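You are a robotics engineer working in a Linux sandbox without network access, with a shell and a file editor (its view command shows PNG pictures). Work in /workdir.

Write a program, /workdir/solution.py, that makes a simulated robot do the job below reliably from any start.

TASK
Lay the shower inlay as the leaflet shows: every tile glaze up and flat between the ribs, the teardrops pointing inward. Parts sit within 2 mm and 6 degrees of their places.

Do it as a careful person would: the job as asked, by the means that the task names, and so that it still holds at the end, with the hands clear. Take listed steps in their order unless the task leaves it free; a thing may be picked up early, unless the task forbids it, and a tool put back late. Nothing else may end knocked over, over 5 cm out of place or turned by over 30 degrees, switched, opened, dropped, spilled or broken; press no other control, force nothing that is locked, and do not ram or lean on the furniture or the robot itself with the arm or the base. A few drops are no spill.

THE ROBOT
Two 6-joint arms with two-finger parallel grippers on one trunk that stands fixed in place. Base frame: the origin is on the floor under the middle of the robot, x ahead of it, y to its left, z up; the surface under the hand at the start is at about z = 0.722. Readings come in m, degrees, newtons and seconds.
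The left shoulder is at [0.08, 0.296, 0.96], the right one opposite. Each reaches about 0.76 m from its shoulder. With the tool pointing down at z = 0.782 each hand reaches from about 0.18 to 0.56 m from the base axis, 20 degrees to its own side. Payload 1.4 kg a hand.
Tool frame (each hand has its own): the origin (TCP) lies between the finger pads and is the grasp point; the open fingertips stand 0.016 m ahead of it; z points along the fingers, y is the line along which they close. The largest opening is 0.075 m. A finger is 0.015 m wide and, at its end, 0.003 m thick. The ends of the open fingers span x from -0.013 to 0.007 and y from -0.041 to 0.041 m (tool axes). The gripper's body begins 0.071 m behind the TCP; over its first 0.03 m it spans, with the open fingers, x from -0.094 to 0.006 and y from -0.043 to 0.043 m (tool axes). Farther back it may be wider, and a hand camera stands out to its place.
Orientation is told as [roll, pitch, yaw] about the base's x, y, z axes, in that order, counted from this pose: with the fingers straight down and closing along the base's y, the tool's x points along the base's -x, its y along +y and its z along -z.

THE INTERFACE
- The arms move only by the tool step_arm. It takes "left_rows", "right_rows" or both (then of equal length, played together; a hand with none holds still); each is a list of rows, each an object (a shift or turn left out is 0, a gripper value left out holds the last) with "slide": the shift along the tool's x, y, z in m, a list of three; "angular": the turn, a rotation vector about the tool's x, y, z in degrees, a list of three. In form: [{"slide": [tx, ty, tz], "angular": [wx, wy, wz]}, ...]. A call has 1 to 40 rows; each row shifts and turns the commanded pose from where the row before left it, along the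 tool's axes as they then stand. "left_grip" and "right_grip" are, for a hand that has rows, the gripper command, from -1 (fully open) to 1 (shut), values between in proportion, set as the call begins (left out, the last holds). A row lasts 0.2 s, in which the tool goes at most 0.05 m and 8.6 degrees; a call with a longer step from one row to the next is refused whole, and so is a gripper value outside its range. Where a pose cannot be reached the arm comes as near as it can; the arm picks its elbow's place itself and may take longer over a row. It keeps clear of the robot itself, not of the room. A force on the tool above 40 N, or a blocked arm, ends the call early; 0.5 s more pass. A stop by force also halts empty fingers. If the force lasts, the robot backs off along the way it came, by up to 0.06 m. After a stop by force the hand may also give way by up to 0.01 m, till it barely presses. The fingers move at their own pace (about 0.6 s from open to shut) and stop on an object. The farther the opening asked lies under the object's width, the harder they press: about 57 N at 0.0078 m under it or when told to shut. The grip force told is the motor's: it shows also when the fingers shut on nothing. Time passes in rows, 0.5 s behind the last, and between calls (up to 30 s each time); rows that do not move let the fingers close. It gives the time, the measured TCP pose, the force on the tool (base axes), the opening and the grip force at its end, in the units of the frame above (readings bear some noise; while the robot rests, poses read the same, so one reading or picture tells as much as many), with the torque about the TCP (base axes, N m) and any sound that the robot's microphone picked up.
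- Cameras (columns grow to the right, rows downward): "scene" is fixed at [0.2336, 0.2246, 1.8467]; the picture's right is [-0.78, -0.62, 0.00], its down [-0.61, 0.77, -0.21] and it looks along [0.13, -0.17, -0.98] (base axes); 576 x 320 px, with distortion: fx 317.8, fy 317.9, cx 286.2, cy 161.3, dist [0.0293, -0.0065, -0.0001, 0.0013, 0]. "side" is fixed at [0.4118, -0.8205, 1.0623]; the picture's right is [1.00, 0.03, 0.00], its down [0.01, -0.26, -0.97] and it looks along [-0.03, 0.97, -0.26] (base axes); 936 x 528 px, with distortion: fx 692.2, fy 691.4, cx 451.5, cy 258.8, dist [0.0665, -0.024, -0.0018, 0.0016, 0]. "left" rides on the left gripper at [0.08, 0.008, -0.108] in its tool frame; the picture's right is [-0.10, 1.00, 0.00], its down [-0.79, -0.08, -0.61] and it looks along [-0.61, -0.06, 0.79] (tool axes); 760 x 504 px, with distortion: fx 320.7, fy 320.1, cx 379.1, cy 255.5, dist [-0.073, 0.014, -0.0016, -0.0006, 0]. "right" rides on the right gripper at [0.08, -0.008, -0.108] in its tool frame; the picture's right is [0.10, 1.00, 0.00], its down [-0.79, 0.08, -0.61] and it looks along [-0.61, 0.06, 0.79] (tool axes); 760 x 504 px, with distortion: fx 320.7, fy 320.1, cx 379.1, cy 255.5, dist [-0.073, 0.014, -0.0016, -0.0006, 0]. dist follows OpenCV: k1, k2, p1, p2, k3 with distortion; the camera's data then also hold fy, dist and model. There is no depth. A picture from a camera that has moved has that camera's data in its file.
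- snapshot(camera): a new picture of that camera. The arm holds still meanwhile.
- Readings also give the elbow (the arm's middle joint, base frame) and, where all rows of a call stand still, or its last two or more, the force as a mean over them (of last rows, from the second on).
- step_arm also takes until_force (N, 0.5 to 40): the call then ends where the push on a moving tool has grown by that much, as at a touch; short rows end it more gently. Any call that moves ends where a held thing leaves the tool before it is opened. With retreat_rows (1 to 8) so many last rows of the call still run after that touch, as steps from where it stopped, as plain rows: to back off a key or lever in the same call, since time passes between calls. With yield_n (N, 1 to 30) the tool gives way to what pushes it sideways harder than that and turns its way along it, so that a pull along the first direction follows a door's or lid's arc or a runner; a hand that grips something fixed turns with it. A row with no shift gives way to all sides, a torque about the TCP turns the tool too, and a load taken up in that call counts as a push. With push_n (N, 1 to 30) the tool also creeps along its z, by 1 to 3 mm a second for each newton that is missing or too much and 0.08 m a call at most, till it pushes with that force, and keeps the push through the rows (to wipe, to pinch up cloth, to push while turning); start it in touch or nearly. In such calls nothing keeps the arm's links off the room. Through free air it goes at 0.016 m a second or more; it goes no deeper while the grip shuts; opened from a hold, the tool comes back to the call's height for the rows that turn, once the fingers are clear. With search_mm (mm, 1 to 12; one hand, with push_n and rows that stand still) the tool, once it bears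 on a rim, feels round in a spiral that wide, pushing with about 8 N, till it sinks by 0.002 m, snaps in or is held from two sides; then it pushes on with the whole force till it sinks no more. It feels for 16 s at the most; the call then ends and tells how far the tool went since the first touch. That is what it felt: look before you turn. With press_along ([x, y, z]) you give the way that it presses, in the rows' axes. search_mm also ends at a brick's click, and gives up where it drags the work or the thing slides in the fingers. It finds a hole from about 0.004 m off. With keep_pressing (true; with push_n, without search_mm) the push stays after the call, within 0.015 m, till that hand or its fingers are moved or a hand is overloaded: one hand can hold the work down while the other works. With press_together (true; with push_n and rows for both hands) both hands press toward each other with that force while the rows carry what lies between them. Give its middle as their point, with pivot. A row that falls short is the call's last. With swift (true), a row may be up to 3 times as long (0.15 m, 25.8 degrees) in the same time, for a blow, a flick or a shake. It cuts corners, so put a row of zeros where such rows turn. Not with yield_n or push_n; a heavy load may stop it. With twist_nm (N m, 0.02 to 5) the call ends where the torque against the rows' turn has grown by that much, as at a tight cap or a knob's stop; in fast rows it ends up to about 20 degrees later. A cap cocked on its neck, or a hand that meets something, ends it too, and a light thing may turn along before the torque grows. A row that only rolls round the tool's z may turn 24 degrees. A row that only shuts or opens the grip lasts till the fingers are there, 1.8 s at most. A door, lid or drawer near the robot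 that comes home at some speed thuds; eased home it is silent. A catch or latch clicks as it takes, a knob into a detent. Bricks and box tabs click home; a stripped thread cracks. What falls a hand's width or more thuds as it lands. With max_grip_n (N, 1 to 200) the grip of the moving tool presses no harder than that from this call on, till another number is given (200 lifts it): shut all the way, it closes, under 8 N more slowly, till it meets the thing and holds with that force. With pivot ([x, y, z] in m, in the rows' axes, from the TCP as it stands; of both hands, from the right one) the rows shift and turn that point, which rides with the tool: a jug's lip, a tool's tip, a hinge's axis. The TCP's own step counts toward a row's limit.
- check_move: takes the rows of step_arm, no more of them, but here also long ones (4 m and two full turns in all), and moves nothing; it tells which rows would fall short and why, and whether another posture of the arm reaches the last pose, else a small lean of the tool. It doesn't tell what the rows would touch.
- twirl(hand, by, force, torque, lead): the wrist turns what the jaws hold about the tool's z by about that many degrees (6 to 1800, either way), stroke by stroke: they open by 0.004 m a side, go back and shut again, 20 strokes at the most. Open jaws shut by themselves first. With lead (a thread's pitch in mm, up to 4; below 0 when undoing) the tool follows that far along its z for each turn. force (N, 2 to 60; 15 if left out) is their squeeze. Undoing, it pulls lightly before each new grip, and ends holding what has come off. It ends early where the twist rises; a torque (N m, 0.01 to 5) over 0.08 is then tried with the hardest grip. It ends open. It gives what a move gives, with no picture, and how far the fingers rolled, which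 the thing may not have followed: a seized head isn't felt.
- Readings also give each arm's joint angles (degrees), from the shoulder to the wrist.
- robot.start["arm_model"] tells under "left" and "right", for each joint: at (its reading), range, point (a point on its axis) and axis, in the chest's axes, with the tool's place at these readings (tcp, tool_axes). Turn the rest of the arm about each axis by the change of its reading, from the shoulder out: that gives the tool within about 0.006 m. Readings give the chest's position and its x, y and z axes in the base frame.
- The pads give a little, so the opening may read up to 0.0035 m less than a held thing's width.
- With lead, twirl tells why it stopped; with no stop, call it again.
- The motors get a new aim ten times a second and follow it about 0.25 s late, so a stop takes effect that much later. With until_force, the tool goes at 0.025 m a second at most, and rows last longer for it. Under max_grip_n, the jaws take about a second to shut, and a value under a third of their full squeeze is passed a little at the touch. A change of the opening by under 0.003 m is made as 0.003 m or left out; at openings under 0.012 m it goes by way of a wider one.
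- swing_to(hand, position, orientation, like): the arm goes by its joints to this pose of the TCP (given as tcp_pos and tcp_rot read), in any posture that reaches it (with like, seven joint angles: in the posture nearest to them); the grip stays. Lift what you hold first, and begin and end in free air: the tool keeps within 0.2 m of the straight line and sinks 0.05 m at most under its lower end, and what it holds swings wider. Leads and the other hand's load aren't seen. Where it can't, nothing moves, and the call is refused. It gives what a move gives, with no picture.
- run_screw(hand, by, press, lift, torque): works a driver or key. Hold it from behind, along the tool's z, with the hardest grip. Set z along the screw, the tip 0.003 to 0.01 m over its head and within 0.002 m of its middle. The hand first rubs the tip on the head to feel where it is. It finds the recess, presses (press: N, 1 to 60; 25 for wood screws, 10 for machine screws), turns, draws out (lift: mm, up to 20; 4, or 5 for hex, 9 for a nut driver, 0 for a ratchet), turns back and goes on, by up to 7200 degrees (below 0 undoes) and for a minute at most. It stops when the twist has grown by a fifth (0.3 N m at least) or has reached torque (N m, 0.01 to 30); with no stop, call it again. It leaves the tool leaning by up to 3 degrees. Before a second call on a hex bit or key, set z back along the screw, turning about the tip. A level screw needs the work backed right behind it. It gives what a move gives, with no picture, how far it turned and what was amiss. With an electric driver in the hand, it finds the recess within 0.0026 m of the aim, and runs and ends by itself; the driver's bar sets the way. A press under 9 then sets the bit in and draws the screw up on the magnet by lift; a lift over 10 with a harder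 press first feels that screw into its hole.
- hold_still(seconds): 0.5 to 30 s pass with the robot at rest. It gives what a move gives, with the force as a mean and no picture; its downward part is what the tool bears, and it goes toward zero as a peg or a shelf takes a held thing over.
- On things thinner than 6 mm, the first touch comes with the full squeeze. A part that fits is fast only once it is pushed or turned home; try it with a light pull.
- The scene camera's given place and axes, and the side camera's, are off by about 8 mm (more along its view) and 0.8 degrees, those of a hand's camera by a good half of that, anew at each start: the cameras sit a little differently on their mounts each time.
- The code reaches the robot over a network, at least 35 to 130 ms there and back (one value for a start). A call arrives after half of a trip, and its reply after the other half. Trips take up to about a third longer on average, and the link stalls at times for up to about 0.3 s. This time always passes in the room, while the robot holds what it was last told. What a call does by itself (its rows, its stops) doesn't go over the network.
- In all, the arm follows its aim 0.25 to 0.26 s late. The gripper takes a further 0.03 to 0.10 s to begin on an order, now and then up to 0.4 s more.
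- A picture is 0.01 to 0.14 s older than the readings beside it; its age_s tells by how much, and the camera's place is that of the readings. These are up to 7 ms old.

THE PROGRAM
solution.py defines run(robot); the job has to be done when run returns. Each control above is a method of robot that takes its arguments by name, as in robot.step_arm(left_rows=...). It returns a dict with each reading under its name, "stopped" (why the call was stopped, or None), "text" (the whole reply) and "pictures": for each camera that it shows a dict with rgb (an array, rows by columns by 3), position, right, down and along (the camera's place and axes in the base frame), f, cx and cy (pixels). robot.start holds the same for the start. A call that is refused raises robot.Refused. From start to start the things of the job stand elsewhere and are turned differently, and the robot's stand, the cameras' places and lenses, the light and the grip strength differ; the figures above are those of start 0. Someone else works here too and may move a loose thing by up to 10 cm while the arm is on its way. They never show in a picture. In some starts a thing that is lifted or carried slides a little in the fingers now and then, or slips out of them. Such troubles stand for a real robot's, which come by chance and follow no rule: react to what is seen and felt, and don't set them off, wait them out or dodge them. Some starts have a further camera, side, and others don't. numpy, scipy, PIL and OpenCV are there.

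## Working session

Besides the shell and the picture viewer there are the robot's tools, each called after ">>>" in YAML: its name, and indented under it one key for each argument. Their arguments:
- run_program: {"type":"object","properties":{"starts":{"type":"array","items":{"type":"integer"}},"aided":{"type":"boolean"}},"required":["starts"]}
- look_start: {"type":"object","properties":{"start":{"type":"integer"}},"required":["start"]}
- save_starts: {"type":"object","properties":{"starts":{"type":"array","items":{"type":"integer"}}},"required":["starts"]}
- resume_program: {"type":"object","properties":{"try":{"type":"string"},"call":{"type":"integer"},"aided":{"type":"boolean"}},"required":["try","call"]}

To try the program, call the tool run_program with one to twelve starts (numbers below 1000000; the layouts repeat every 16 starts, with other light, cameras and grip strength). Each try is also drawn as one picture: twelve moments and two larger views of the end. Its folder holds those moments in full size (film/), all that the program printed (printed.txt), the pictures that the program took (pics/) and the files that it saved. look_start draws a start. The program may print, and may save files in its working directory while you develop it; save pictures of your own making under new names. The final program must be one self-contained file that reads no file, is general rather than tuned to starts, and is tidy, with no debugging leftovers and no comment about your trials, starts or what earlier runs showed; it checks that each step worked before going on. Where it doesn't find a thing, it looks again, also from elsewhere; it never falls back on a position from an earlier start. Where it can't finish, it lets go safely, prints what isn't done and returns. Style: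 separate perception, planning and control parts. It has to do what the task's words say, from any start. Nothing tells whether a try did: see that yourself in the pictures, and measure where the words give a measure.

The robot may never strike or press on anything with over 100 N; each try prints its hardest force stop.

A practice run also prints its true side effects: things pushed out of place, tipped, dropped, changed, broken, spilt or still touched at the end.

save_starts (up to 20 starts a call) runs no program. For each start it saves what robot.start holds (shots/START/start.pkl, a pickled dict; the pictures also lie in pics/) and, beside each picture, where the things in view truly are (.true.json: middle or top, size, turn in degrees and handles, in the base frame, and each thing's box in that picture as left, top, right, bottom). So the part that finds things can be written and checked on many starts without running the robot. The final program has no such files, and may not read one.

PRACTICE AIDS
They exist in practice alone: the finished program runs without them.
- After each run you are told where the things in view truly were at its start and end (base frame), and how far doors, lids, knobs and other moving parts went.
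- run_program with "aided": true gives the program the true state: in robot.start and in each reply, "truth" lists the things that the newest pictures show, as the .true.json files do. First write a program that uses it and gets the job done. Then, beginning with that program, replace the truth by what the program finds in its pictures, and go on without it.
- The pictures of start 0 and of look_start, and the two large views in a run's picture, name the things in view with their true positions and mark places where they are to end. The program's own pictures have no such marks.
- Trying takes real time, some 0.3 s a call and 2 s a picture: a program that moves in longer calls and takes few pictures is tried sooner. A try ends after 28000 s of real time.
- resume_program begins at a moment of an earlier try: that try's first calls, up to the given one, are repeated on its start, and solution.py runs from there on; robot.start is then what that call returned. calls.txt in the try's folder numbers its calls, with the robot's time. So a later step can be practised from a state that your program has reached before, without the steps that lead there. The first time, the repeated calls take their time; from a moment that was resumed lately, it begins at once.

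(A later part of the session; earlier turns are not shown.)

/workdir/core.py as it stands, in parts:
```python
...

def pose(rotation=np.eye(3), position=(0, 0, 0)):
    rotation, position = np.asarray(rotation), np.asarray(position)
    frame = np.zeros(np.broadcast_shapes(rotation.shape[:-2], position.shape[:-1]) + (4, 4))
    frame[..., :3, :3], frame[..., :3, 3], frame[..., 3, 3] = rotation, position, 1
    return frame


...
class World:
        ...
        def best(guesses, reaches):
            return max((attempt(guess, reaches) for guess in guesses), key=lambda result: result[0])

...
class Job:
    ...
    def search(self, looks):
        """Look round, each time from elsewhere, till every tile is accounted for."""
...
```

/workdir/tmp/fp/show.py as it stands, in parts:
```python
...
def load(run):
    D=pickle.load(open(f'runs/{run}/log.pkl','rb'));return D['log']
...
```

>>> run_program:
  starts: [128,129,130,131,132,133,134,135,136,137,138,139]

```text
start 128: the program ran to its end; ended at 839 s after 498 calls; force stops 0; side effects: none; picture: runs/034_start128/film.png
truly, at the start (base frame, m): teardrop tile middle [0.288, -0.143, 0.727], turned 15.0 degrees; white octagon tile middle [0.486, -0.044, 0.727], turned -91.0 degrees; white octagon tile middle [0.385, 0.423, 0.727], turned -92.0 degrees; teardrop tile middle [0.299, 0.321, 0.727], turned 90.0 degrees; white octagon tile middle [0.295, -0.026, 0.727], turned -79.0 degrees; red octagon tile middle [0.565, -0.144, 0.727], turned -90.0 degrees; red octagon tile middle [0.261, 0.401, 0.727], turned -104.0 degrees; white octagon tile middle [0.408, -0.059, 0.727], turned -89.0 degrees; teardrop tile middle [0.612, 0.214, 0.727], turned -149.0 degrees; white octagon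 tile middle [0.498, 0.342, 0.727], turned -88.0 degrees; white octagon tile middle [0.461, 0.421, 0.727], turned -79.0 degrees; teardrop tile middle [0.411, -0.144, 0.727], turned -172.0 degrees; black dot tile middle [0.349, -0.244, 0.727], turned -110.0 degrees; yellow dot tile middle [0.373, 0.536, 0.727], turned -71.0 degrees; black dot tile middle [0.279, -0.239, 0.727], turned -84.0 degrees; black dot tile middle [0.366, 0.481, 0.727], turned -65.0 degrees
truly, at the end (base frame, m): teardrop tile middle [0.343, 0.055, 0.739], turned 45.0 degrees; white octagon tile middle [0.4, 0.055, 0.739], turned -90.0 degrees; white octagon tile middle [0.343, 0.169, 0.739], turned -90.0 degrees; teardrop tile middle [0.343, 0.225, 0.739], turned -45.0 degrees; white octagon tile middle [0.457, 0.112, 0.739], turned -90.0 degrees; red octagon tile middle [0.4, 0.111, 0.739], turned -89.0 degrees; red octagon tile middle [0.4, 0.169, 0.739], turned -90.0 degrees; white octagon tile middle [0.343, 0.112, 0.739], turned -90.0 degrees; teardrop tile middle [0.457, 0.225, 0.739], turned -135.0 degrees; white octagon tile middle [0.4, 0.226, 0.739], turned -90.0 degrees; white octagon tile middle [0.457, 0.168, 0.739], turned -90.0 degrees; teardrop tile middle [0.456, 0.054, 0.739], turned 135.0 degrees; black dot tile middle [0.371, 0.197, 0.739], turned -136.0 degrees; yellow dot tile middle [0.428, 0.14, 0.739], turned -45.0 degrees; black dot tile middle [0.372, 0.083, 0.739], turned -45.0 degrees; black dot tile middle [0.428, 0.197, 0.739], turned -45.0 degrees
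The inlay is laid.

start 129: the program ran to its end; ended at 935 s after 595 calls; force stops 0; side effects: none; picture: runs/034_start129/film.png
truly, at the start (base frame, m): teardrop tile middle [0.414, -0.259, 0.727], turned 109.0 degrees; white octagon tile middle [0.609, -0.152, 0.727], turned -60.0 degrees; white octagon tile middle [0.501, 0.331, 0.727], turned -73.0 degrees; teardrop tile middle [0.405, 0.226, 0.727], turned -140.0 degrees; white octagon tile middle [0.402, -0.158, 0.727], turned -93.0 degrees; red octagon tile middle [0.597, -0.256, 0.727], turned -101.0 degrees; red octagon tile middle [0.39, 0.34, 0.727], turned -101.0 degrees; white octagon tile middle [0.508, -0.146, 0.727], turned -93.0 degrees; teardrop tile middle [0.586, 0.239, 0.727], turned -176.0 degrees; white octagon tile middle [0.505, 0.253, 0.727], turned -93.0 degrees; white octagon tile middle [0.587, 0.323, 0.727], turned -110.0 degrees; teardrop tile middle [0.496, -0.229, 0.727], turned -95.0 degrees; black dot tile middle [0.488, -0.35, 0.727], turned -67.0 degrees; yellow dot tile middle [0.524, 0.421, 0.727], turned -96.0 degrees; black dot tile middle [0.366, -0.339, 0.727], turned 157.0 degrees; black dot tile middle [0.568, 0.395, 0.727], turned -124.0 degrees
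truly, at the end (base frame, m): teardrop tile middle [0.557, -0.046, 0.739], turned 135.0 degrees; white octagon tile middle [0.557, 0.011, 0.739], turned -45.0 degrees; white octagon tile middle [0.443, 0.068, 0.739], turned -90.0 degrees; teardrop tile middle [0.443, 0.126, 0.739], turned -45.0 degrees; white octagon tile middle [0.5, -0.045, 0.739], turned -90.0 degrees; red octagon tile middle [0.5, 0.011, 0.739], turned -90.0 degrees; red octagon tile middle [0.5, 0.068, 0.739], turned -135.0 degrees; white octagon tile middle [0.443, 0.011, 0.739], turned -90.0 degrees; teardrop tile middle [0.557, 0.125, 0.739], turned -135.0 degrees; white octagon tile middle [0.499, 0.126, 0.739], turned -90.0 degrees; white octagon tile middle [0.557, 0.068, 0.739], turned -89.0 degrees; teardrop tile middle [0.443, -0.046, 0.739], turned 45.0 degrees; black dot tile middle [0.471, -0.017, 0.739], turned -45.0 degrees; yellow dot tile middle [0.472, 0.039, 0.739], turned -135.0 degrees; black dot tile middle [0.471, 0.096, 0.739], turned 135.0 degrees; black dot tile middle [0.529, 0.097, 0.739], turned -135.0 degrees
The inlay is laid.

start 130: the program ran to its end; ended at 1023 s after 604 calls; force stops 0; side effects: none; picture: runs/034_start130/film.png
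truly, at the start (base frame, m): teardrop tile middle [0.315, -0.192, 0.727], turned -179.0 degrees; white octagon tile middle [0.536, -0.096, 0.727], turned 18.0 degrees; white octagon tile middle [0.398, 0.371, 0.727], turned -89.0 degrees; teardrop tile middle [0.265, 0.261, 0.727], turned 100.0 degrees; white octagon tile middle [0.272, -0.108, 0.727], turned -88.0 degrees; red octagon tile middle [0.545, -0.206, 0.727], turned -84.0 degrees; red octagon tile middle [0.285, 0.348, 0.727], turned -177.0 degrees; white octagon tile middle [0.424, -0.105, 0.727], turned -99.0 degrees; teardrop tile middle [0.472, 0.255, 0.727], turned 1.0 degrees; white octagon tile middle [0.384, 0.284, 0.727], turned -100.0 degrees; white octagon tile middle [0.529, 0.39, 0.727], turned -92.0 degrees; teardrop tile middle [0.449, -0.206, 0.727], turned -89.0 degrees; black dot tile middle [0.374, -0.23, 0.727], turned -109.0 degrees; yellow dot tile middle [0.47, 0.383, 0.727], turned -17.0 degrees; black dot tile middle [0.384, -0.287, 0.727], turned -120.0 degrees; black dot tile middle [0.459, 0.479, 0.727], turned -64.0 degrees
truly, at the end (base frame, m): teardrop tile middle [0.343, 0.005, 0.739], turned 45.0 degrees; white octagon tile middle [0.458, 0.062, 0.739], turned 0.0 degrees; white octagon tile middle [0.457, 0.118, 0.739], turned -90.0 degrees; teardrop tile middle [0.458, 0.004, 0.739], turned 135.0 degrees; white octagon tile middle [0.343, 0.061, 0.739], turned -90.0 degrees; red octagon tile middle [0.4, 0.061, 0.739], turned -45.0 degrees; red octagon tile middle [0.4, 0.119, 0.739], turned 180.0 degrees; white octagon tile middle [0.401, 0.005, 0.739], turned -90.0 degrees; teardrop tile middle [0.344, 0.175, 0.739], turned -45.0 degrees; white octagon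 tile middle [0.343, 0.119, 0.739], turned -90.0 degrees; white octagon tile middle [0.4, 0.176, 0.739], turned -90.0 degrees; teardrop tile middle [0.456, 0.176, 0.739], turned -135.0 degrees; black dot tile middle [0.429, 0.033, 0.739], turned -45.0 degrees; yellow dot tile middle [0.429, 0.091, 0.739], turned -45.0 degrees; black dot tile middle [0.371, 0.033, 0.739], turned -135.0 degrees; black dot tile middle [0.429, 0.148, 0.739], turned -45.0 degrees
The inlay is laid.

start 131: the program ran to its end; ended at 792 s after 500 calls; force stops 0; side effects: none; picture: runs/034_start131/film.png
truly, at the start (base frame, m): teardrop tile middle [0.26, -0.304, 0.727], turned -47.0 degrees; white octagon tile middle [0.521, -0.102, 0.727], turned -60.0 degrees; white octagon tile middle [0.332, 0.296, 0.727], turned -79.0 degrees; teardrop tile middle [0.237, 0.179, 0.727], turned 112.0 degrees; white octagon tile middle [0.23, -0.215, 0.727], turned -94.0 degrees; red octagon tile middle [0.507, -0.312, 0.727], turned -129.0 degrees; red octagon tile middle [0.232, 0.27, 0.727], turned -109.0 degrees; white octagon tile middle [0.448, -0.223, 0.727], turned -66.0 degrees; teardrop tile middle [0.546, 0.132, 0.727], turned 152.0 degrees; white octagon tile middle [0.404, 0.165, 0.727], turned -77.0 degrees; white octagon tile middle [0.424, 0.262, 0.727], turned -102.0 degrees; teardrop tile middle [0.318, -0.206, 0.727], turned -103.0 degrees; black dot tile middle [0.42, -0.337, 0.727], turned -51.0 degrees; yellow dot tile middle [0.385, 0.367, 0.727], turned -54.0 degrees; black dot tile middle [0.209, -0.397, 0.727], turned -64.0 degrees; black dot tile middle [0.302, 0.383, 0.727], turned -99.0 degrees
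truly, at the end (base frame, m): teardrop tile middle [0.293, 0.075, 0.739], turned -45.0 degrees; white octagon tile middle [0.407, -0.038, 0.739], turned -44.0 degrees; white octagon tile middle [0.293, 0.018, 0.739], turned -90.0 degrees; teardrop tile middle [0.293, -0.096, 0.739], turned 45.0 degrees; white octagon tile middle [0.293, -0.039, 0.739], turned -90.0 degrees; red octagon tile middle [0.35, -0.039, 0.739], turned -135.0 degrees; red octagon tile middle [0.35, 0.019, 0.739], turned -135.0 degrees; white octagon tile middle [0.35, -0.095, 0.739], turned -90.0 degrees; teardrop tile middle [0.407, 0.076, 0.739], turned -135.0 degrees; white octagon tile middle [0.407, 0.018, 0.739], turned -90.0 degrees; white octagon tile middle [0.35, 0.075, 0.739], turned -91.0 degrees; teardrop tile middle [0.407, -0.096, 0.739], turned 135.0 degrees; black dot tile middle [0.378, 0.047, 0.739], turned -45.0 degrees; yellow dot tile middle [0.379, -0.01, 0.739], turned -45.0 degrees; black dot tile middle [0.322, -0.067, 0.739], turned -42.0 degrees; black dot tile middle [0.321, 0.047, 0.739], turned -135.0 degrees
The inlay is laid.

start 132: the program ran to its end; ended at 1010 s after 615 calls; force stops 0; side effects: none; picture: runs/034_start132/film.png
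truly, at the start (base frame, m): teardrop tile middle [0.281, -0.165, 0.727], turned -178.0 degrees; white octagon tile middle [0.477, -0.042, 0.727], turned -103.0 degrees; white octagon tile middle [0.409, 0.445, 0.727], turned -89.0 degrees; teardrop tile middle [0.298, 0.318, 0.727], turned 57.0 degrees; white octagon tile middle [0.265, -0.086, 0.727], turned -100.0 degrees; red octagon tile middle [0.502, -0.148, 0.727], turned -88.0 degrees; red octagon tile middle [0.32, 0.428, 0.727], turned 150.0 degrees; white octagon tile middle [0.365, -0.033, 0.727], turned -83.0 degrees; teardrop tile middle [0.495, 0.317, 0.727], turned -161.0 degrees; white octagon tile middle [0.383, 0.34, 0.727], turned -80.0 degrees; white octagon tile middle [0.531, 0.418, 0.727], turned -96.0 degrees; teardrop tile middle [0.377, -0.149, 0.727], turned 19.0 degrees; black dot tile middle [0.374, -0.261, 0.727], turned -76.0 degrees; yellow dot tile middle [0.473, 0.451, 0.727], turned -108.0 degrees; black dot tile middle [0.423, -0.26, 0.727], turned -108.0 degrees; black dot tile middle [0.483, 0.507, 0.727], turned 22.0 degrees
truly, at the end (base frame, m): teardrop tile middle [0.457, 0.054, 0.739], turned 135.0 degrees; white octagon tile middle [0.4, 0.054, 0.739], turned -90.0 degrees; white octagon tile middle [0.457, 0.168, 0.739], turned -90.0 degrees; teardrop tile middle [0.343, 0.225, 0.739], turned -45.0 degrees; white octagon tile middle [0.343, 0.111, 0.739], turned -90.0 degrees; red octagon tile middle [0.401, 0.111, 0.739], turned -90.0 degrees; red octagon tile middle [0.4, 0.168, 0.739], turned 135.0 degrees; white octagon tile middle [0.457, 0.112, 0.739], turned -90.0 degrees; teardrop tile middle [0.457, 0.225, 0.739], turned -135.0 degrees; white octagon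 tile middle [0.343, 0.169, 0.739], turned -90.0 degrees; white octagon tile middle [0.4, 0.225, 0.739], turned -89.0 degrees; teardrop tile middle [0.343, 0.055, 0.739], turned 45.0 degrees; black dot tile middle [0.372, 0.083, 0.739], turned -45.0 degrees; yellow dot tile middle [0.429, 0.14, 0.739], turned -135.0 degrees; black dot tile middle [0.372, 0.197, 0.739], turned -134.0 degrees; black dot tile middle [0.428, 0.196, 0.739], turned 45.0 degrees
The inlay is laid.

start 133: the program ran to its end; ended at 936 s after 607 calls; force stops 0; side effects: none; picture: runs/034_start133/film.png
truly, at the start (base frame, m): teardrop tile middle [0.331, -0.307, 0.727], turned -155.0 degrees; white octagon tile middle [0.559, -0.183, 0.727], turned -100.0 degrees; white octagon tile middle [0.434, 0.263, 0.727], turned -83.0 degrees; teardrop tile middle [0.343, 0.17, 0.727], turned 107.0 degrees; white octagon tile middle [0.317, -0.178, 0.727], turned -87.0 degrees; red octagon tile middle [0.552, -0.31, 0.727], turned -111.0 degrees; red octagon tile middle [0.331, 0.272, 0.727], turned -78.0 degrees; white octagon tile middle [0.474, -0.187, 0.727], turned -68.0 degrees; teardrop tile middle [0.532, 0.183, 0.727], turned 169.0 degrees; white octagon tile middle [0.425, 0.185, 0.727], turned -101.0 degrees; white octagon tile middle [0.552, 0.268, 0.727], turned -95.0 degrees; teardrop tile middle [0.438, -0.275, 0.727], turned -76.0 degrees; black dot tile middle [0.44, -0.347, 0.727], turned -62.0 degrees; yellow dot tile middle [0.443, 0.374, 0.727], turned 150.0 degrees; black dot tile middle [0.411, -0.394, 0.727], turned -99.0 degrees; black dot tile middle [0.495, 0.37, 0.727], turned -27.0 degrees
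truly, at the end (base frame, m): teardrop tile middle [0.507, -0.095, 0.739], turned 135.0 degrees; white octagon tile middle [0.45, -0.096, 0.739], turned -90.0 degrees; white octagon tile middle [0.393, 0.018, 0.739], turned -90.0 degrees; teardrop tile middle [0.393, -0.095, 0.739], turned 44.0 degrees; white octagon tile middle [0.393, -0.038, 0.739], turned -90.0 degrees; red octagon tile middle [0.45, -0.038, 0.739], turned -90.0 degrees; red octagon tile middle [0.45, 0.019, 0.739], turned -90.0 degrees; white octagon tile middle [0.507, -0.039, 0.739], turned -45.0 degrees; teardrop tile middle [0.507, 0.075, 0.739], turned -135.0 degrees; white octagon tile middle [0.507, 0.019, 0.739], turned -134.0 degrees; white octagon tile middle [0.45, 0.076, 0.739], turned -90.0 degrees; teardrop tile middle [0.393, 0.075, 0.739], turned -46.0 degrees; black dot tile middle [0.478, -0.067, 0.739], turned -44.0 degrees; yellow dot tile middle [0.422, -0.01, 0.739], turned 135.0 degrees; black dot tile middle [0.421, -0.067, 0.739], turned -136.0 degrees; black dot tile middle [0.478, 0.047, 0.739], turned -44.0 degrees
The inlay is laid.

start 134: the program ran to its end; ended at 1074 s after 636 calls; force stops 0; side effects: none; picture: runs/034_start134/film.png
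truly, at the start (base frame, m): teardrop tile middle [0.413, -0.135, 0.727], turned 167.0 degrees; white octagon tile middle [0.621, -0.064, 0.727], turned -86.0 degrees; white octagon tile middle [0.501, 0.435, 0.727], turned -98.0 degrees; teardrop tile middle [0.397, 0.332, 0.727], turned -53.0 degrees; white octagon tile middle [0.395, -0.043, 0.727], turned -100.0 degrees; red octagon tile middle [0.569, -0.155, 0.727], turned -100.0 degrees; red octagon tile middle [0.396, 0.417, 0.727], turned -79.0 degrees; white octagon tile middle [0.518, -0.062, 0.727], turned -106.0 degrees; teardrop tile middle [0.581, 0.345, 0.727], turned -172.0 degrees; white octagon tile middle [0.498, 0.307, 0.727], turned -94.0 degrees; white octagon tile middle [0.669, 0.38, 0.727], turned -80.0 degrees; teardrop tile middle [0.491, -0.165, 0.727], turned -96.0 degrees; black dot tile middle [0.512, -0.226, 0.727], turned -79.0 degrees; yellow dot tile middle [0.416, 0.481, 0.727], turned -89.0 degrees; black dot tile middle [0.371, -0.232, 0.727], turned -120.0 degrees; black dot tile middle [0.585, 0.531, 0.727], turned -81.0 degrees
truly, at the end (base frame, m): teardrop tile middle [0.557, 0.054, 0.739], turned 135.0 degrees; white octagon tile middle [0.443, 0.169, 0.739], turned -91.0 degrees; white octagon tile middle [0.557, 0.169, 0.739], turned -90.0 degrees; teardrop tile middle [0.443, 0.225, 0.739], turned -45.0 degrees; white octagon tile middle [0.5, 0.055, 0.739], turned -90.0 degrees; red octagon tile middle [0.5, 0.111, 0.739], turned -90.0 degrees; red octagon tile middle [0.5, 0.168, 0.739], turned -90.0 degrees; white octagon tile middle [0.443, 0.111, 0.739], turned -90.0 degrees; teardrop tile middle [0.557, 0.226, 0.739], turned -135.0 degrees; white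 octagon tile middle [0.5, 0.226, 0.739], turned -90.0 degrees; white octagon tile middle [0.557, 0.112, 0.739], turned -90.0 degrees; teardrop tile middle [0.443, 0.054, 0.739], turned 45.0 degrees; black dot tile middle [0.472, 0.083, 0.739], turned -45.0 degrees; yellow dot tile middle [0.471, 0.14, 0.739], turned -45.0 degrees; black dot tile middle [0.471, 0.198, 0.739], turned -45.0 degrees; black dot tile middle [0.528, 0.197, 0.739], turned -45.0 degrees
The inlay is laid.

start 135: the program ran to its end; ended at 925 s after 560 calls; force stops 0; side effects: none; picture: runs/034_start135/film.png
truly, at the start (base frame, m): teardrop tile middle [0.35, -0.211, 0.727], turned -162.0 degrees; white octagon tile middle [0.538, -0.085, 0.727], turned 134.0 degrees; white octagon tile middle [0.449, 0.388, 0.727], turned 45.0 degrees; teardrop tile middle [0.341, 0.274, 0.727], turned 105.0 degrees; white octagon tile middle [0.35, -0.092, 0.727], turned -66.0 degrees; red octagon tile middle [0.636, -0.138, 0.727], turned -126.0 degrees; red octagon tile middle [0.324, 0.392, 0.727], turned -78.0 degrees; white octagon tile middle [0.443, -0.081, 0.727], turned -79.0 degrees; teardrop tile middle [0.535, 0.267, 0.727], turned -116.0 degrees; white octagon tile middle [0.441, 0.282, 0.727], turned -82.0 degrees; white octagon tile middle [0.56, 0.392, 0.727], turned 30.0 degrees; teardrop tile middle [0.458, -0.199, 0.727], turned -93.0 degrees; black dot tile middle [0.551, -0.302, 0.727], turned -83.0 degrees; yellow dot tile middle [0.522, 0.496, 0.727], turned -57.0 degrees; black dot tile middle [0.399, -0.289, 0.727], turned -102.0 degrees; black dot tile middle [0.455, 0.487, 0.727], turned -115.0 degrees
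truly, at the end (base frame, m): teardrop tile middle [0.507, 0.005, 0.739], turned 135.0 degrees; white octagon tile middle [0.45, 0.004, 0.739], turned 135.0 degrees; white octagon tile middle [0.393, 0.119, 0.739], turned 90.0 degrees; teardrop tile middle [0.393, 0.176, 0.739], turned -45.0 degrees; white octagon tile middle [0.507, 0.062, 0.739], turned -45.0 degrees; red octagon tile middle [0.45, 0.062, 0.739], turned -90.0 degrees; red octagon tile middle [0.45, 0.119, 0.739], turned -90.0 degrees; white octagon tile middle [0.393, 0.062, 0.739], turned -90.0 degrees; teardrop tile middle [0.507, 0.176, 0.739], turned -135.0 degrees; white octagon tile middle [0.449, 0.176, 0.739], turned -90.0 degrees; white octagon tile middle [0.507, 0.118, 0.739], turned 45.0 degrees; teardrop tile middle [0.393, 0.005, 0.739], turned 45.0 degrees; black dot tile middle [0.422, 0.033, 0.739], turned -45.0 degrees; yellow dot tile middle [0.421, 0.09, 0.739], turned -46.0 degrees; black dot tile middle [0.421, 0.148, 0.739], turned -135.0 degrees; black dot tile middle [0.478, 0.147, 0.739], turned -135.0 degrees
The inlay is laid.

start 136: the program ran to its end; ended at 1207 s after 764 calls; force stops 0; side effects: none; picture: runs/034_start136/film.png
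truly, at the start (base frame, m): teardrop tile middle [0.412, -0.213, 0.727], turned 6.0 degrees; white octagon tile middle [0.613, -0.099, 0.727], turned -92.0 degrees; white octagon tile middle [0.496, 0.368, 0.727], turned -78.0 degrees; teardrop tile middle [0.367, 0.28, 0.727], turned 102.0 degrees; white octagon tile middle [0.369, -0.09, 0.727], turned -81.0 degrees; red octagon tile middle [0.58, -0.184, 0.727], turned -80.0 degrees; red octagon tile middle [0.359, 0.386, 0.727], turned -100.0 degrees; white octagon tile middle [0.475, -0.076, 0.727], turned -86.0 degrees; teardrop tile middle [0.578, 0.268, 0.727], turned -152.0 degrees; white octagon tile middle [0.472, 0.281, 0.727], turned -98.0 degrees; white octagon tile middle [0.582, 0.377, 0.727], turned -121.0 degrees; teardrop tile middle [0.5, -0.194, 0.727], turned -96.0 degrees; black dot tile middle [0.531, -0.27, 0.727], turned 170.0 degrees; yellow dot tile middle [0.54, 0.497, 0.727], turned -104.0 degrees; black dot tile middle [0.35, -0.19, 0.727], turned -56.0 degrees; black dot tile middle [0.452, 0.459, 0.727], turned -131.0 degrees
truly, at the end (base frame, m): teardrop tile middle [0.557, 0.004, 0.739], turned 135.0 degrees; white octagon tile middle [0.5, 0.004, 0.739], turned -92.0 degrees; white octagon tile middle [0.501, 0.176, 0.739], turned -135.0 degrees; teardrop tile middle [0.443, 0.176, 0.739], turned -45.0 degrees; white octagon tile middle [0.443, 0.062, 0.739], turned -89.0 degrees; red octagon tile middle [0.5, 0.061, 0.739], turned -135.0 degrees; red octagon tile middle [0.5, 0.119, 0.739], turned -90.0 degrees; white octagon tile middle [0.558, 0.061, 0.739], turned -90.0 degrees; teardrop tile middle [0.557, 0.176, 0.739], turned -135.0 degrees; white octagon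 tile middle [0.443, 0.118, 0.739], turned -90.0 degrees; white octagon tile middle [0.557, 0.118, 0.739], turned -135.0 degrees; teardrop tile middle [0.443, 0.004, 0.739], turned 44.0 degrees; black dot tile middle [0.471, 0.033, 0.739], turned 135.0 degrees; yellow dot tile middle [0.529, 0.09, 0.739], turned -135.0 degrees; black dot tile middle [0.529, 0.147, 0.739], turned -44.0 degrees; black dot tile middle [0.472, 0.147, 0.739], turned -134.0 degrees
The inlay is laid.

start 137: the program ran to its end; ended at 868 s after 531 calls; force stops 0; side effects: none; picture: runs/034_start137/film.png
truly, at the start (base frame, m): teardrop tile middle [0.227, -0.229, 0.727], turned -180.0 degrees; white octagon tile middle [0.529, -0.036, 0.727], turned -62.0 degrees; white octagon tile middle [0.339, 0.34, 0.727], turned -82.0 degrees; teardrop tile middle [0.215, 0.222, 0.727], turned 98.0 degrees; white octagon tile middle [0.243, -0.141, 0.727], turned -98.0 degrees; red octagon tile middle [0.457, -0.144, 0.727], turned -102.0 degrees; red octagon tile middle [0.242, 0.324, 0.727], turned -107.0 degrees; white octagon tile middle [0.348, -0.146, 0.727], turned -98.0 degrees; teardrop tile middle [0.448, 0.242, 0.727], turned -175.0 degrees; white octagon tile middle [0.325, 0.226, 0.727], turned -160.0 degrees; white octagon tile middle [0.442, 0.34, 0.727], turned -103.0 degrees; teardrop tile middle [0.474, -0.243, 0.727], turned -92.0 degrees; black dot tile middle [0.362, -0.274, 0.727], turned -50.0 degrees; yellow dot tile middle [0.381, 0.41, 0.727], turned -96.0 degrees; black dot tile middle [0.234, -0.337, 0.727], turned -77.0 degrees; black dot tile middle [0.418, 0.445, 0.727], turned -89.0 degrees
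truly, at the end (base frame, m): teardrop tile middle [0.407, -0.046, 0.739], turned 135.0 degrees; white octagon tile middle [0.407, 0.011, 0.739], turned -45.0 degrees; white octagon tile middle [0.35, -0.045, 0.739], turned -46.0 degrees; teardrop tile middle [0.293, -0.046, 0.739], turned 45.0 degrees; white octagon tile middle [0.293, 0.011, 0.739], turned -90.0 degrees; red octagon tile middle [0.35, 0.011, 0.739], turned -90.0 degrees; red octagon tile middle [0.35, 0.068, 0.739], turned -90.0 degrees; white octagon tile middle [0.293, 0.068, 0.739], turned -45.0 degrees; teardrop tile middle [0.407, 0.125, 0.739], turned -135.0 degrees; white octagon tile middle [0.351, 0.125, 0.739], turned 180.0 degrees; white octagon tile middle [0.407, 0.068, 0.739], turned -90.0 degrees; teardrop tile middle [0.293, 0.125, 0.739], turned -45.0 degrees; black dot tile middle [0.322, -0.017, 0.739], turned -45.0 degrees; yellow dot tile middle [0.379, 0.04, 0.739], turned -136.0 degrees; black dot tile middle [0.321, 0.097, 0.739], turned -134.0 degrees; black dot tile middle [0.379, 0.097, 0.739], turned -47.0 degrees
The inlay is laid.

start 138: the program ran to its end; ended at 868 s after 512 calls; force stops 0; side effects: none; picture: runs/034_start138/film.png
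truly, at the start (base frame, m): teardrop tile middle [0.279, -0.264, 0.727], turned 177.0 degrees; white octagon tile middle [0.495, -0.123, 0.727], turned -85.0 degrees; white octagon tile middle [0.393, 0.333, 0.727], turned 114.0 degrees; teardrop tile middle [0.293, 0.241, 0.727], turned 119.0 degrees; white octagon tile middle [0.33, -0.135, 0.727], turned -106.0 degrees; red octagon tile middle [0.504, -0.227, 0.727], turned -105.0 degrees; red octagon tile middle [0.3, 0.325, 0.727], turned -101.0 degrees; white octagon tile middle [0.41, -0.179, 0.727], turned 96.0 degrees; teardrop tile middle [0.527, 0.229, 0.727], turned -169.0 degrees; white octagon tile middle [0.43, 0.248, 0.727], turned -98.0 degrees; white octagon tile middle [0.517, 0.332, 0.727], turned -92.0 degrees; teardrop tile middle [0.368, -0.263, 0.727], turned 160.0 degrees; black dot tile middle [0.377, -0.341, 0.727], turned -84.0 degrees; yellow dot tile middle [0.399, 0.44, 0.727], turned -79.0 degrees; black dot tile middle [0.276, -0.206, 0.727], turned -129.0 degrees; black dot tile middle [0.53, 0.394, 0.727], turned -118.0 degrees
truly, at the end (base frame, m): teardrop tile middle [0.457, -0.046, 0.739], turned 135.0 degrees; white octagon tile middle [0.4, -0.046, 0.739], turned -90.0 degrees; white octagon tile middle [0.343, 0.069, 0.739], turned 134.0 degrees; teardrop tile middle [0.457, 0.126, 0.739], turned -136.0 degrees; white octagon tile middle [0.457, 0.011, 0.739], turned -90.0 degrees; red octagon tile middle [0.4, 0.012, 0.739], turned -90.0 degrees; red octagon tile middle [0.399, 0.069, 0.739], turned -90.0 degrees; white octagon tile middle [0.343, 0.011, 0.739], turned 90.0 degrees; teardrop tile middle [0.343, 0.125, 0.739], turned -45.0 degrees; white octagon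 tile middle [0.4, 0.125, 0.739], turned -90.0 degrees; white octagon tile middle [0.457, 0.068, 0.739], turned -90.0 degrees; teardrop tile middle [0.343, -0.046, 0.739], turned 45.0 degrees; black dot tile middle [0.371, -0.017, 0.739], turned -45.0 degrees; yellow dot tile middle [0.428, 0.04, 0.739], turned -45.0 degrees; black dot tile middle [0.371, 0.097, 0.739], turned -136.0 degrees; black dot tile middle [0.429, 0.097, 0.739], turned -135.0 degrees
The inlay is laid.

start 139: the program ran to its end; ended at 1020 s after 600 calls; force stops 0; side effects: none; picture: runs/034_start139/film.png
truly, at the start (base frame, m): teardrop tile middle [0.377, -0.33, 0.727], turned 156.0 degrees; white octagon tile middle [0.586, -0.246, 0.727], turned -134.0 degrees; white octagon tile middle [0.51, 0.223, 0.727], turned -85.0 degrees; teardrop tile middle [0.359, 0.12, 0.727], turned 87.0 degrees; white octagon tile middle [0.416, -0.228, 0.727], turned 162.0 degrees; red octagon tile middle [0.582, -0.33, 0.727], turned -90.0 degrees; red octagon tile middle [0.41, 0.219, 0.727], turned -97.0 degrees; white octagon tile middle [0.499, -0.231, 0.727], turned -74.0 degrees; teardrop tile middle [0.583, 0.136, 0.727], turned 167.0 degrees; white octagon tile middle [0.438, 0.115, 0.727], turned -99.0 degrees; white octagon tile middle [0.672, 0.125, 0.727], turned -126.0 degrees; teardrop tile middle [0.507, -0.356, 0.727], turned -82.0 degrees; black dot tile middle [0.447, -0.329, 0.727], turned -81.0 degrees; yellow dot tile middle [0.573, 0.206, 0.727], turned 128.0 degrees; black dot tile middle [0.375, -0.392, 0.727], turned -88.0 degrees; black dot tile middle [0.605, 0.298, 0.727], turned 106.0 degrees
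truly, at the end (base frame, m): teardrop tile middle [0.557, -0.146, 0.739], turned 135.0 degrees; white octagon tile middle [0.5, -0.145, 0.739], turned -134.0 degrees; white octagon tile middle [0.443, -0.032, 0.739], turned -90.0 degrees; teardrop tile middle [0.443, -0.145, 0.739], turned 45.0 degrees; white octagon tile middle [0.557, -0.088, 0.739], turned -180.0 degrees; red octagon tile middle [0.5, -0.088, 0.739], turned -91.0 degrees; red octagon tile middle [0.5, -0.032, 0.739], turned -90.0 degrees; white octagon tile middle [0.443, -0.088, 0.739], turned -90.0 degrees; teardrop tile middle [0.557, 0.025, 0.739], turned -135.0 degrees; white octagon tile middle [0.5, 0.025, 0.739], turned -134.0 degrees; white octagon tile middle [0.557, -0.031, 0.739], turned -135.0 degrees; teardrop tile middle [0.443, 0.025, 0.739], turned -45.0 degrees; black dot tile middle [0.472, -0.003, 0.739], turned -46.0 degrees; yellow dot tile middle [0.529, -0.06, 0.739], turned 133.0 degrees; black dot tile middle [0.472, -0.117, 0.739], turned -45.0 degrees; black dot tile middle [0.528, -0.004, 0.739], turned 45.0 degrees
The inlay is laid.
```

```bash
cd /workdir; ls runs/034_start128; ls runs/034_start128/film; ls runs/034_start128/pics | tail -6; ls runs/034_start128/pics | wc -l; cat ends.py | head -40; tail -12 runs/034_start128/calls.txt | cut -c1-200
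```

```text
calls.txt
film
film.png
pics
printed.txt
solution.py
00_0s.png
01_34s.png
02_89s.png
03_123s.png
04_159s.png
05_201s.png
06_280s.png
07_347s.png
08_432s.png
09_542s.png
10_754s.png
11_839s.png
539_right.json
539_right.png
541_right.json
541_right.png
544_right.json
544_right.png
414
"""last tray view of each run, rectified"""
from show import *
import glob
ims=[]
for run in sys.argv[1:]:
    fs=sorted(glob.glob(f'runs/{run}/film/*'));
    L=load(run);best=None
    for n in range(len(L)-1,max(len(L)-25,0),-1):
        e=L[n];v=mkview(e)
        u,w=np.meshgrid(np.arange(-130,130,.7)*MM,np.arange(-125,125,.7)*MM)
        px=v.pixels_of(apply(e['tray'],np.stack([-w,-u,0*u+.01],-1)));f=v.is_free(px).mean()-.01*(len(L)-n)-.5*bool(e['load'])
        if best is None or f>best[0]: best=(f,n,pick_pixels(v.rgb,px))
    im=best[2];cv2.putText(im,f'{run} #{best[1]}',(4,14),0,.5,(255,255,0),1);ims.append(im)
c=min(4,len(ims))
while len(ims)%c: ims.append(ims[0]*0)
cv2.imwrite('tmp/v.png',np.vstack([np.hstack(ims[i:i+c]) for i in range(0,len(ims),c)])[...,::-1])
487 800.0 s step_arm
488 800.2 s snapshot
489 805.2 s step_arm
490 805.5 s snapshot
491 813.6 s step_arm
492 813.7 s snapshot
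493 820.9 s step_arm
494 821.0 s snapshot
495 830.5 s step_arm
496 831.2 s step_arm
497 831.3 s snapshot
498 839.0 s step_arm
```

```bash
cd /workdir && cat runs/034_start128/pics/544_right.json | head -c 700; cat > fin3.py <<'E'
"""rectified last hand pictures of final runs (no log needed)"""
import sys,glob,json,re,cv2,numpy as np
T={}
for f in sorted(glob.glob('runs/0[23]*_start*/log.txt')):
    m=re.search(r'^TRAY (\S+) (\S+)',open(f).read(),re.M)
    if m: T.setdefault(int(re.search(r'start(\d+)',f)[1])%16,[]).append((float(m[1]),float(m[2])))
T={k:np.median(v,0) for k,v in T.items()}
back=int(sys.argv[1]);ims=[]
for run in sys.argv[2:]:
    fs=sorted(glob.glob(f'runs/{run}/pics/*_left.json')+glob.glob(f'runs/{run}/pics/*_right.json'),key=lambda f:int(f.split('/')[-1].split('_')[0]))
    c=json.load(open(fs[-back]));im=cv2.imread(fs[-back][:-4]+'png')
    x,y=T[int(run.split('start')[1])%16]
    u,w=np.meshgrid(np.arange(140,-140,-.62),np.arange(150,-150,-.62),indexing='ij')
    p=np.stack([x+u/1e3,y+w/1e3,0*u+.745],-1)-c['position']
    q=p@np.array([c['right'],c['down'],c['along']]).T
    K=np.array([[c.get('fx',c.get('f')),0,c['cx']],[0,c['fy'],c['cy']],[0,0,1]])
    px=cv2.projectPoints(q.reshape(-1,3),np.zeros(3),np.zeros(3),K,np.array(c['dist']))[0].reshape(*u.shape,2).astype(np.float32)
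    o=cv2.remap(im,px[...,0],px[...,1],cv2.INTER_CUBIC);cv2.putText(o,run[4:],(4,14),0,.5,(255,0,255),2);ims.append(o)
while len(ims)%4: ims.append(ims[0]*0)
cv2.imwrite('tmp/v.png',np.vstack([np.hstack(ims[i:i+4]) for i in range(0,len(ims),4)]))
E
python fin3.py 1 $(ls runs | grep ^034)
```

```text
{"position": [0.3375, 0.131, 0.9349], "right": [0.4474, 0.8732, 0.1932], "down": [0.6642, -0.4691, 0.582], "along": [0.5988, -0.132, -0.7899], "f": 320.7, "cx": 379.1, "cy": 255.5, "fy": 320.1, "dist": [-0.073, 0.014, -0.0016, -0.0006, 0], "model": "radial", "age_s": 0.128}
```

View /workdir/tmp/v.png

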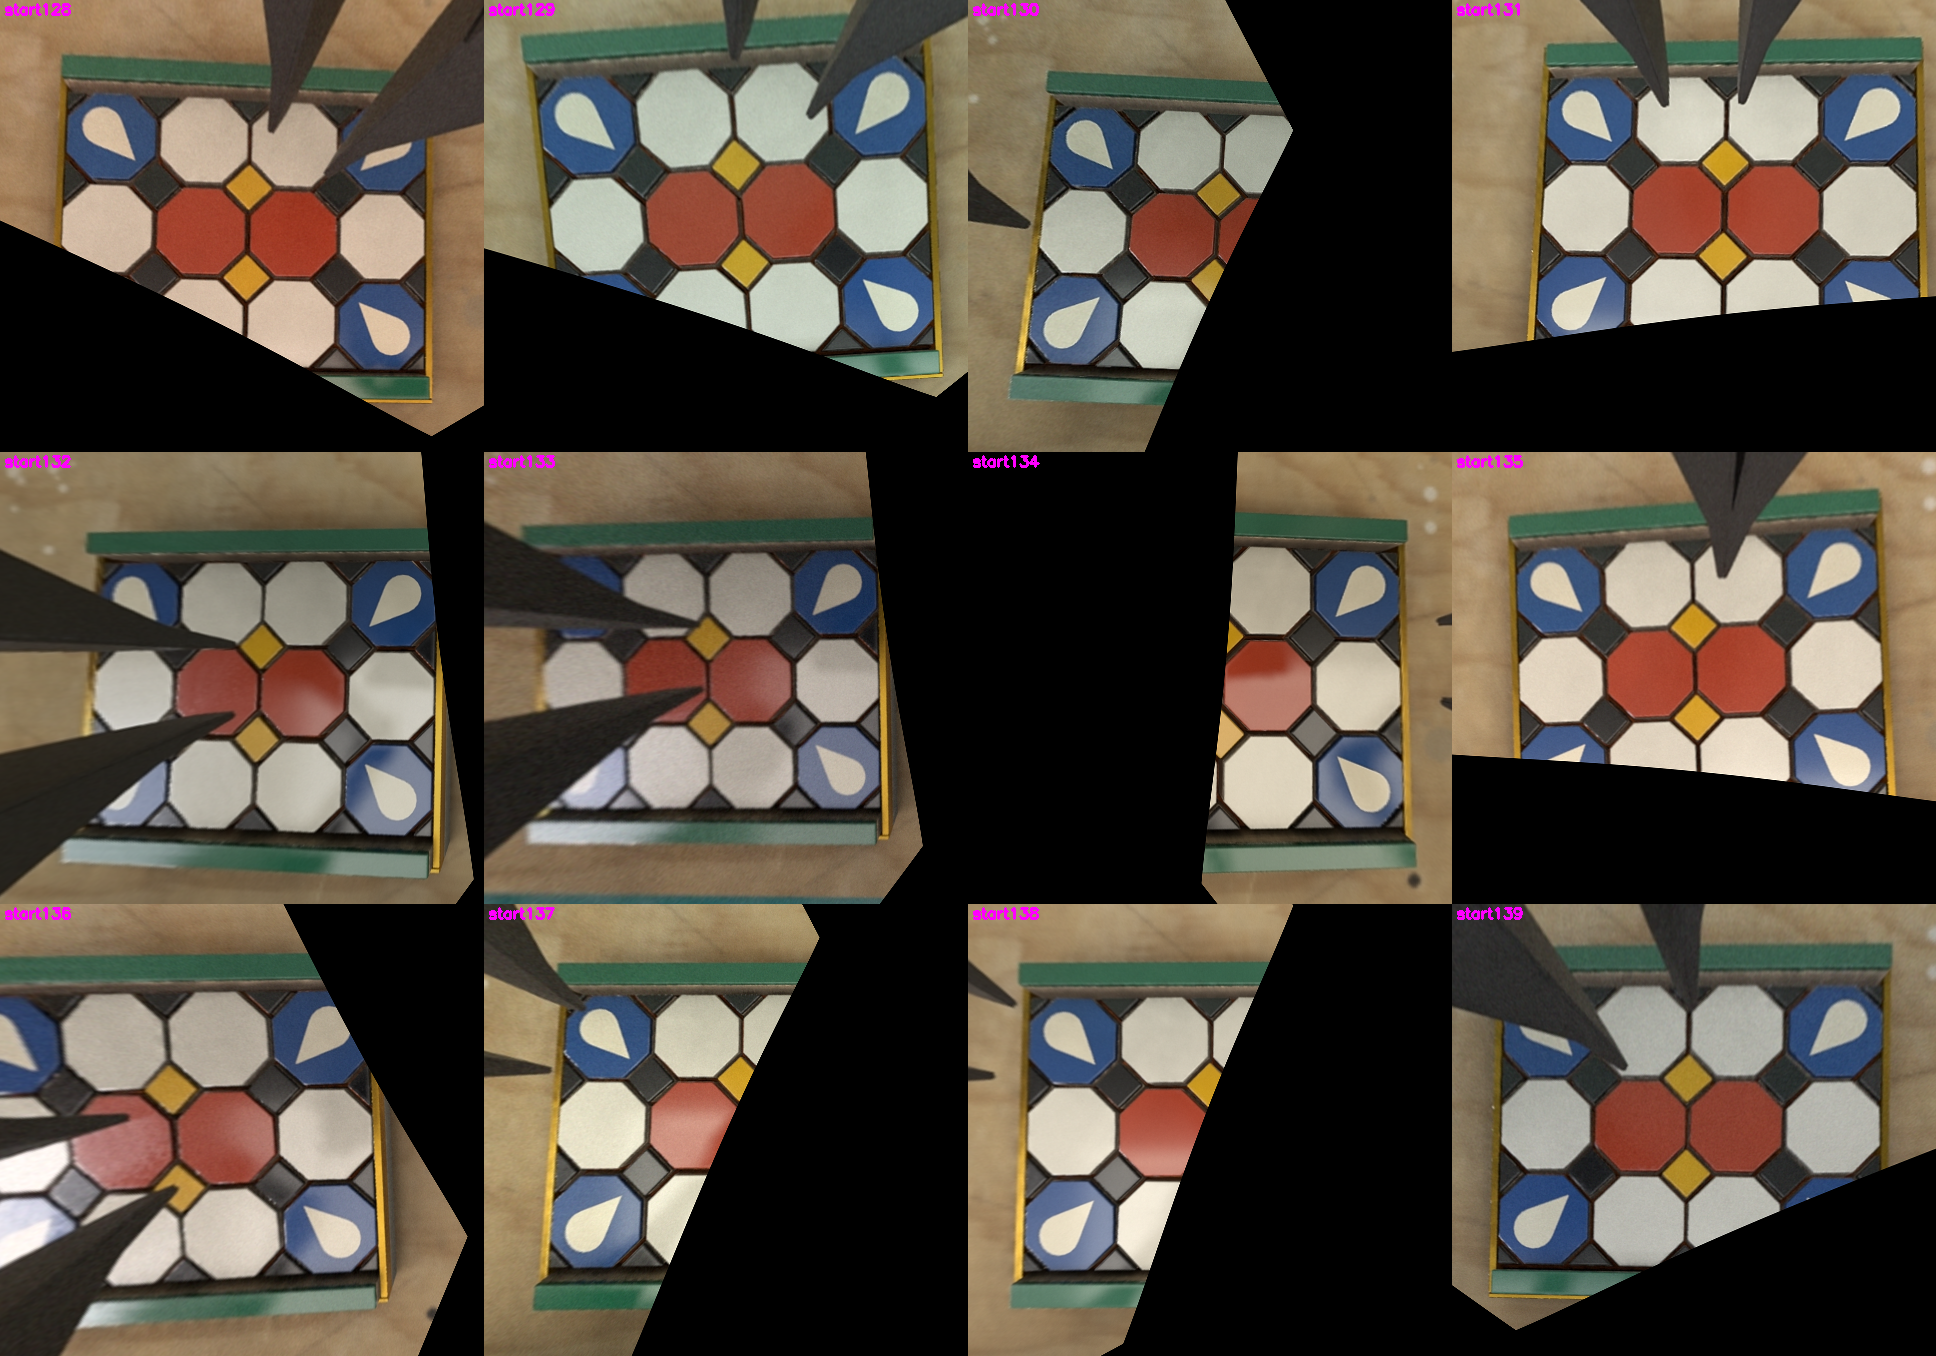

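```bash
cd /workdir && python - <<'E'
s=open('fin3.py').read()
a=s.index("    c=json.load");b=s.index("while len(ims)")
s=s[:a]+'''    x,y=T[int(run.split('start')[1])%16];best=None
    u,w=np.meshgrid(np.arange(140,-140,-.62),np.arange(150,-150,-.62),indexing='ij')
    for k,f in enumerate(fs[::-1][:back]):
        c=json.load(open(f));im=cv2.imread(f[:-4]+'png')
        p=np.stack([x+u/1e3,y+w/1e3,0*u+.745],-1)-c['position']
        q=p@np.array([c['right'],c['down'],c['along']]).T
        K=np.array([[c['f'],0,c['cx']],[0,c['fy'],c['cy']],[0,0,1]])
        px=cv2.projectPoints(q.reshape(-1,3),np.zeros(3),np.zeros(3),K,np.array(c['dist']))[0].reshape(*u.shape,2).astype(np.float32)
        o=cv2.remap(im,px[...,0],px[...,1],cv2.INTER_CUBIC)
        m=(o[40:-40,40:-40].max(-1)>70).mean()-.012*k
        if best is None or m>best[0]: best=m,o,k
    _,o,k=best;cv2.putText(o,f'{run[4:]} -{k}',(4,14),0,.5,(255,0,255),2);ims.append(o)
'''+s[b:]
open('fin3.py','w').write(s)
E
python fin3.py 5 $(ls runs | grep ^034)
```

```text
(no output)
```

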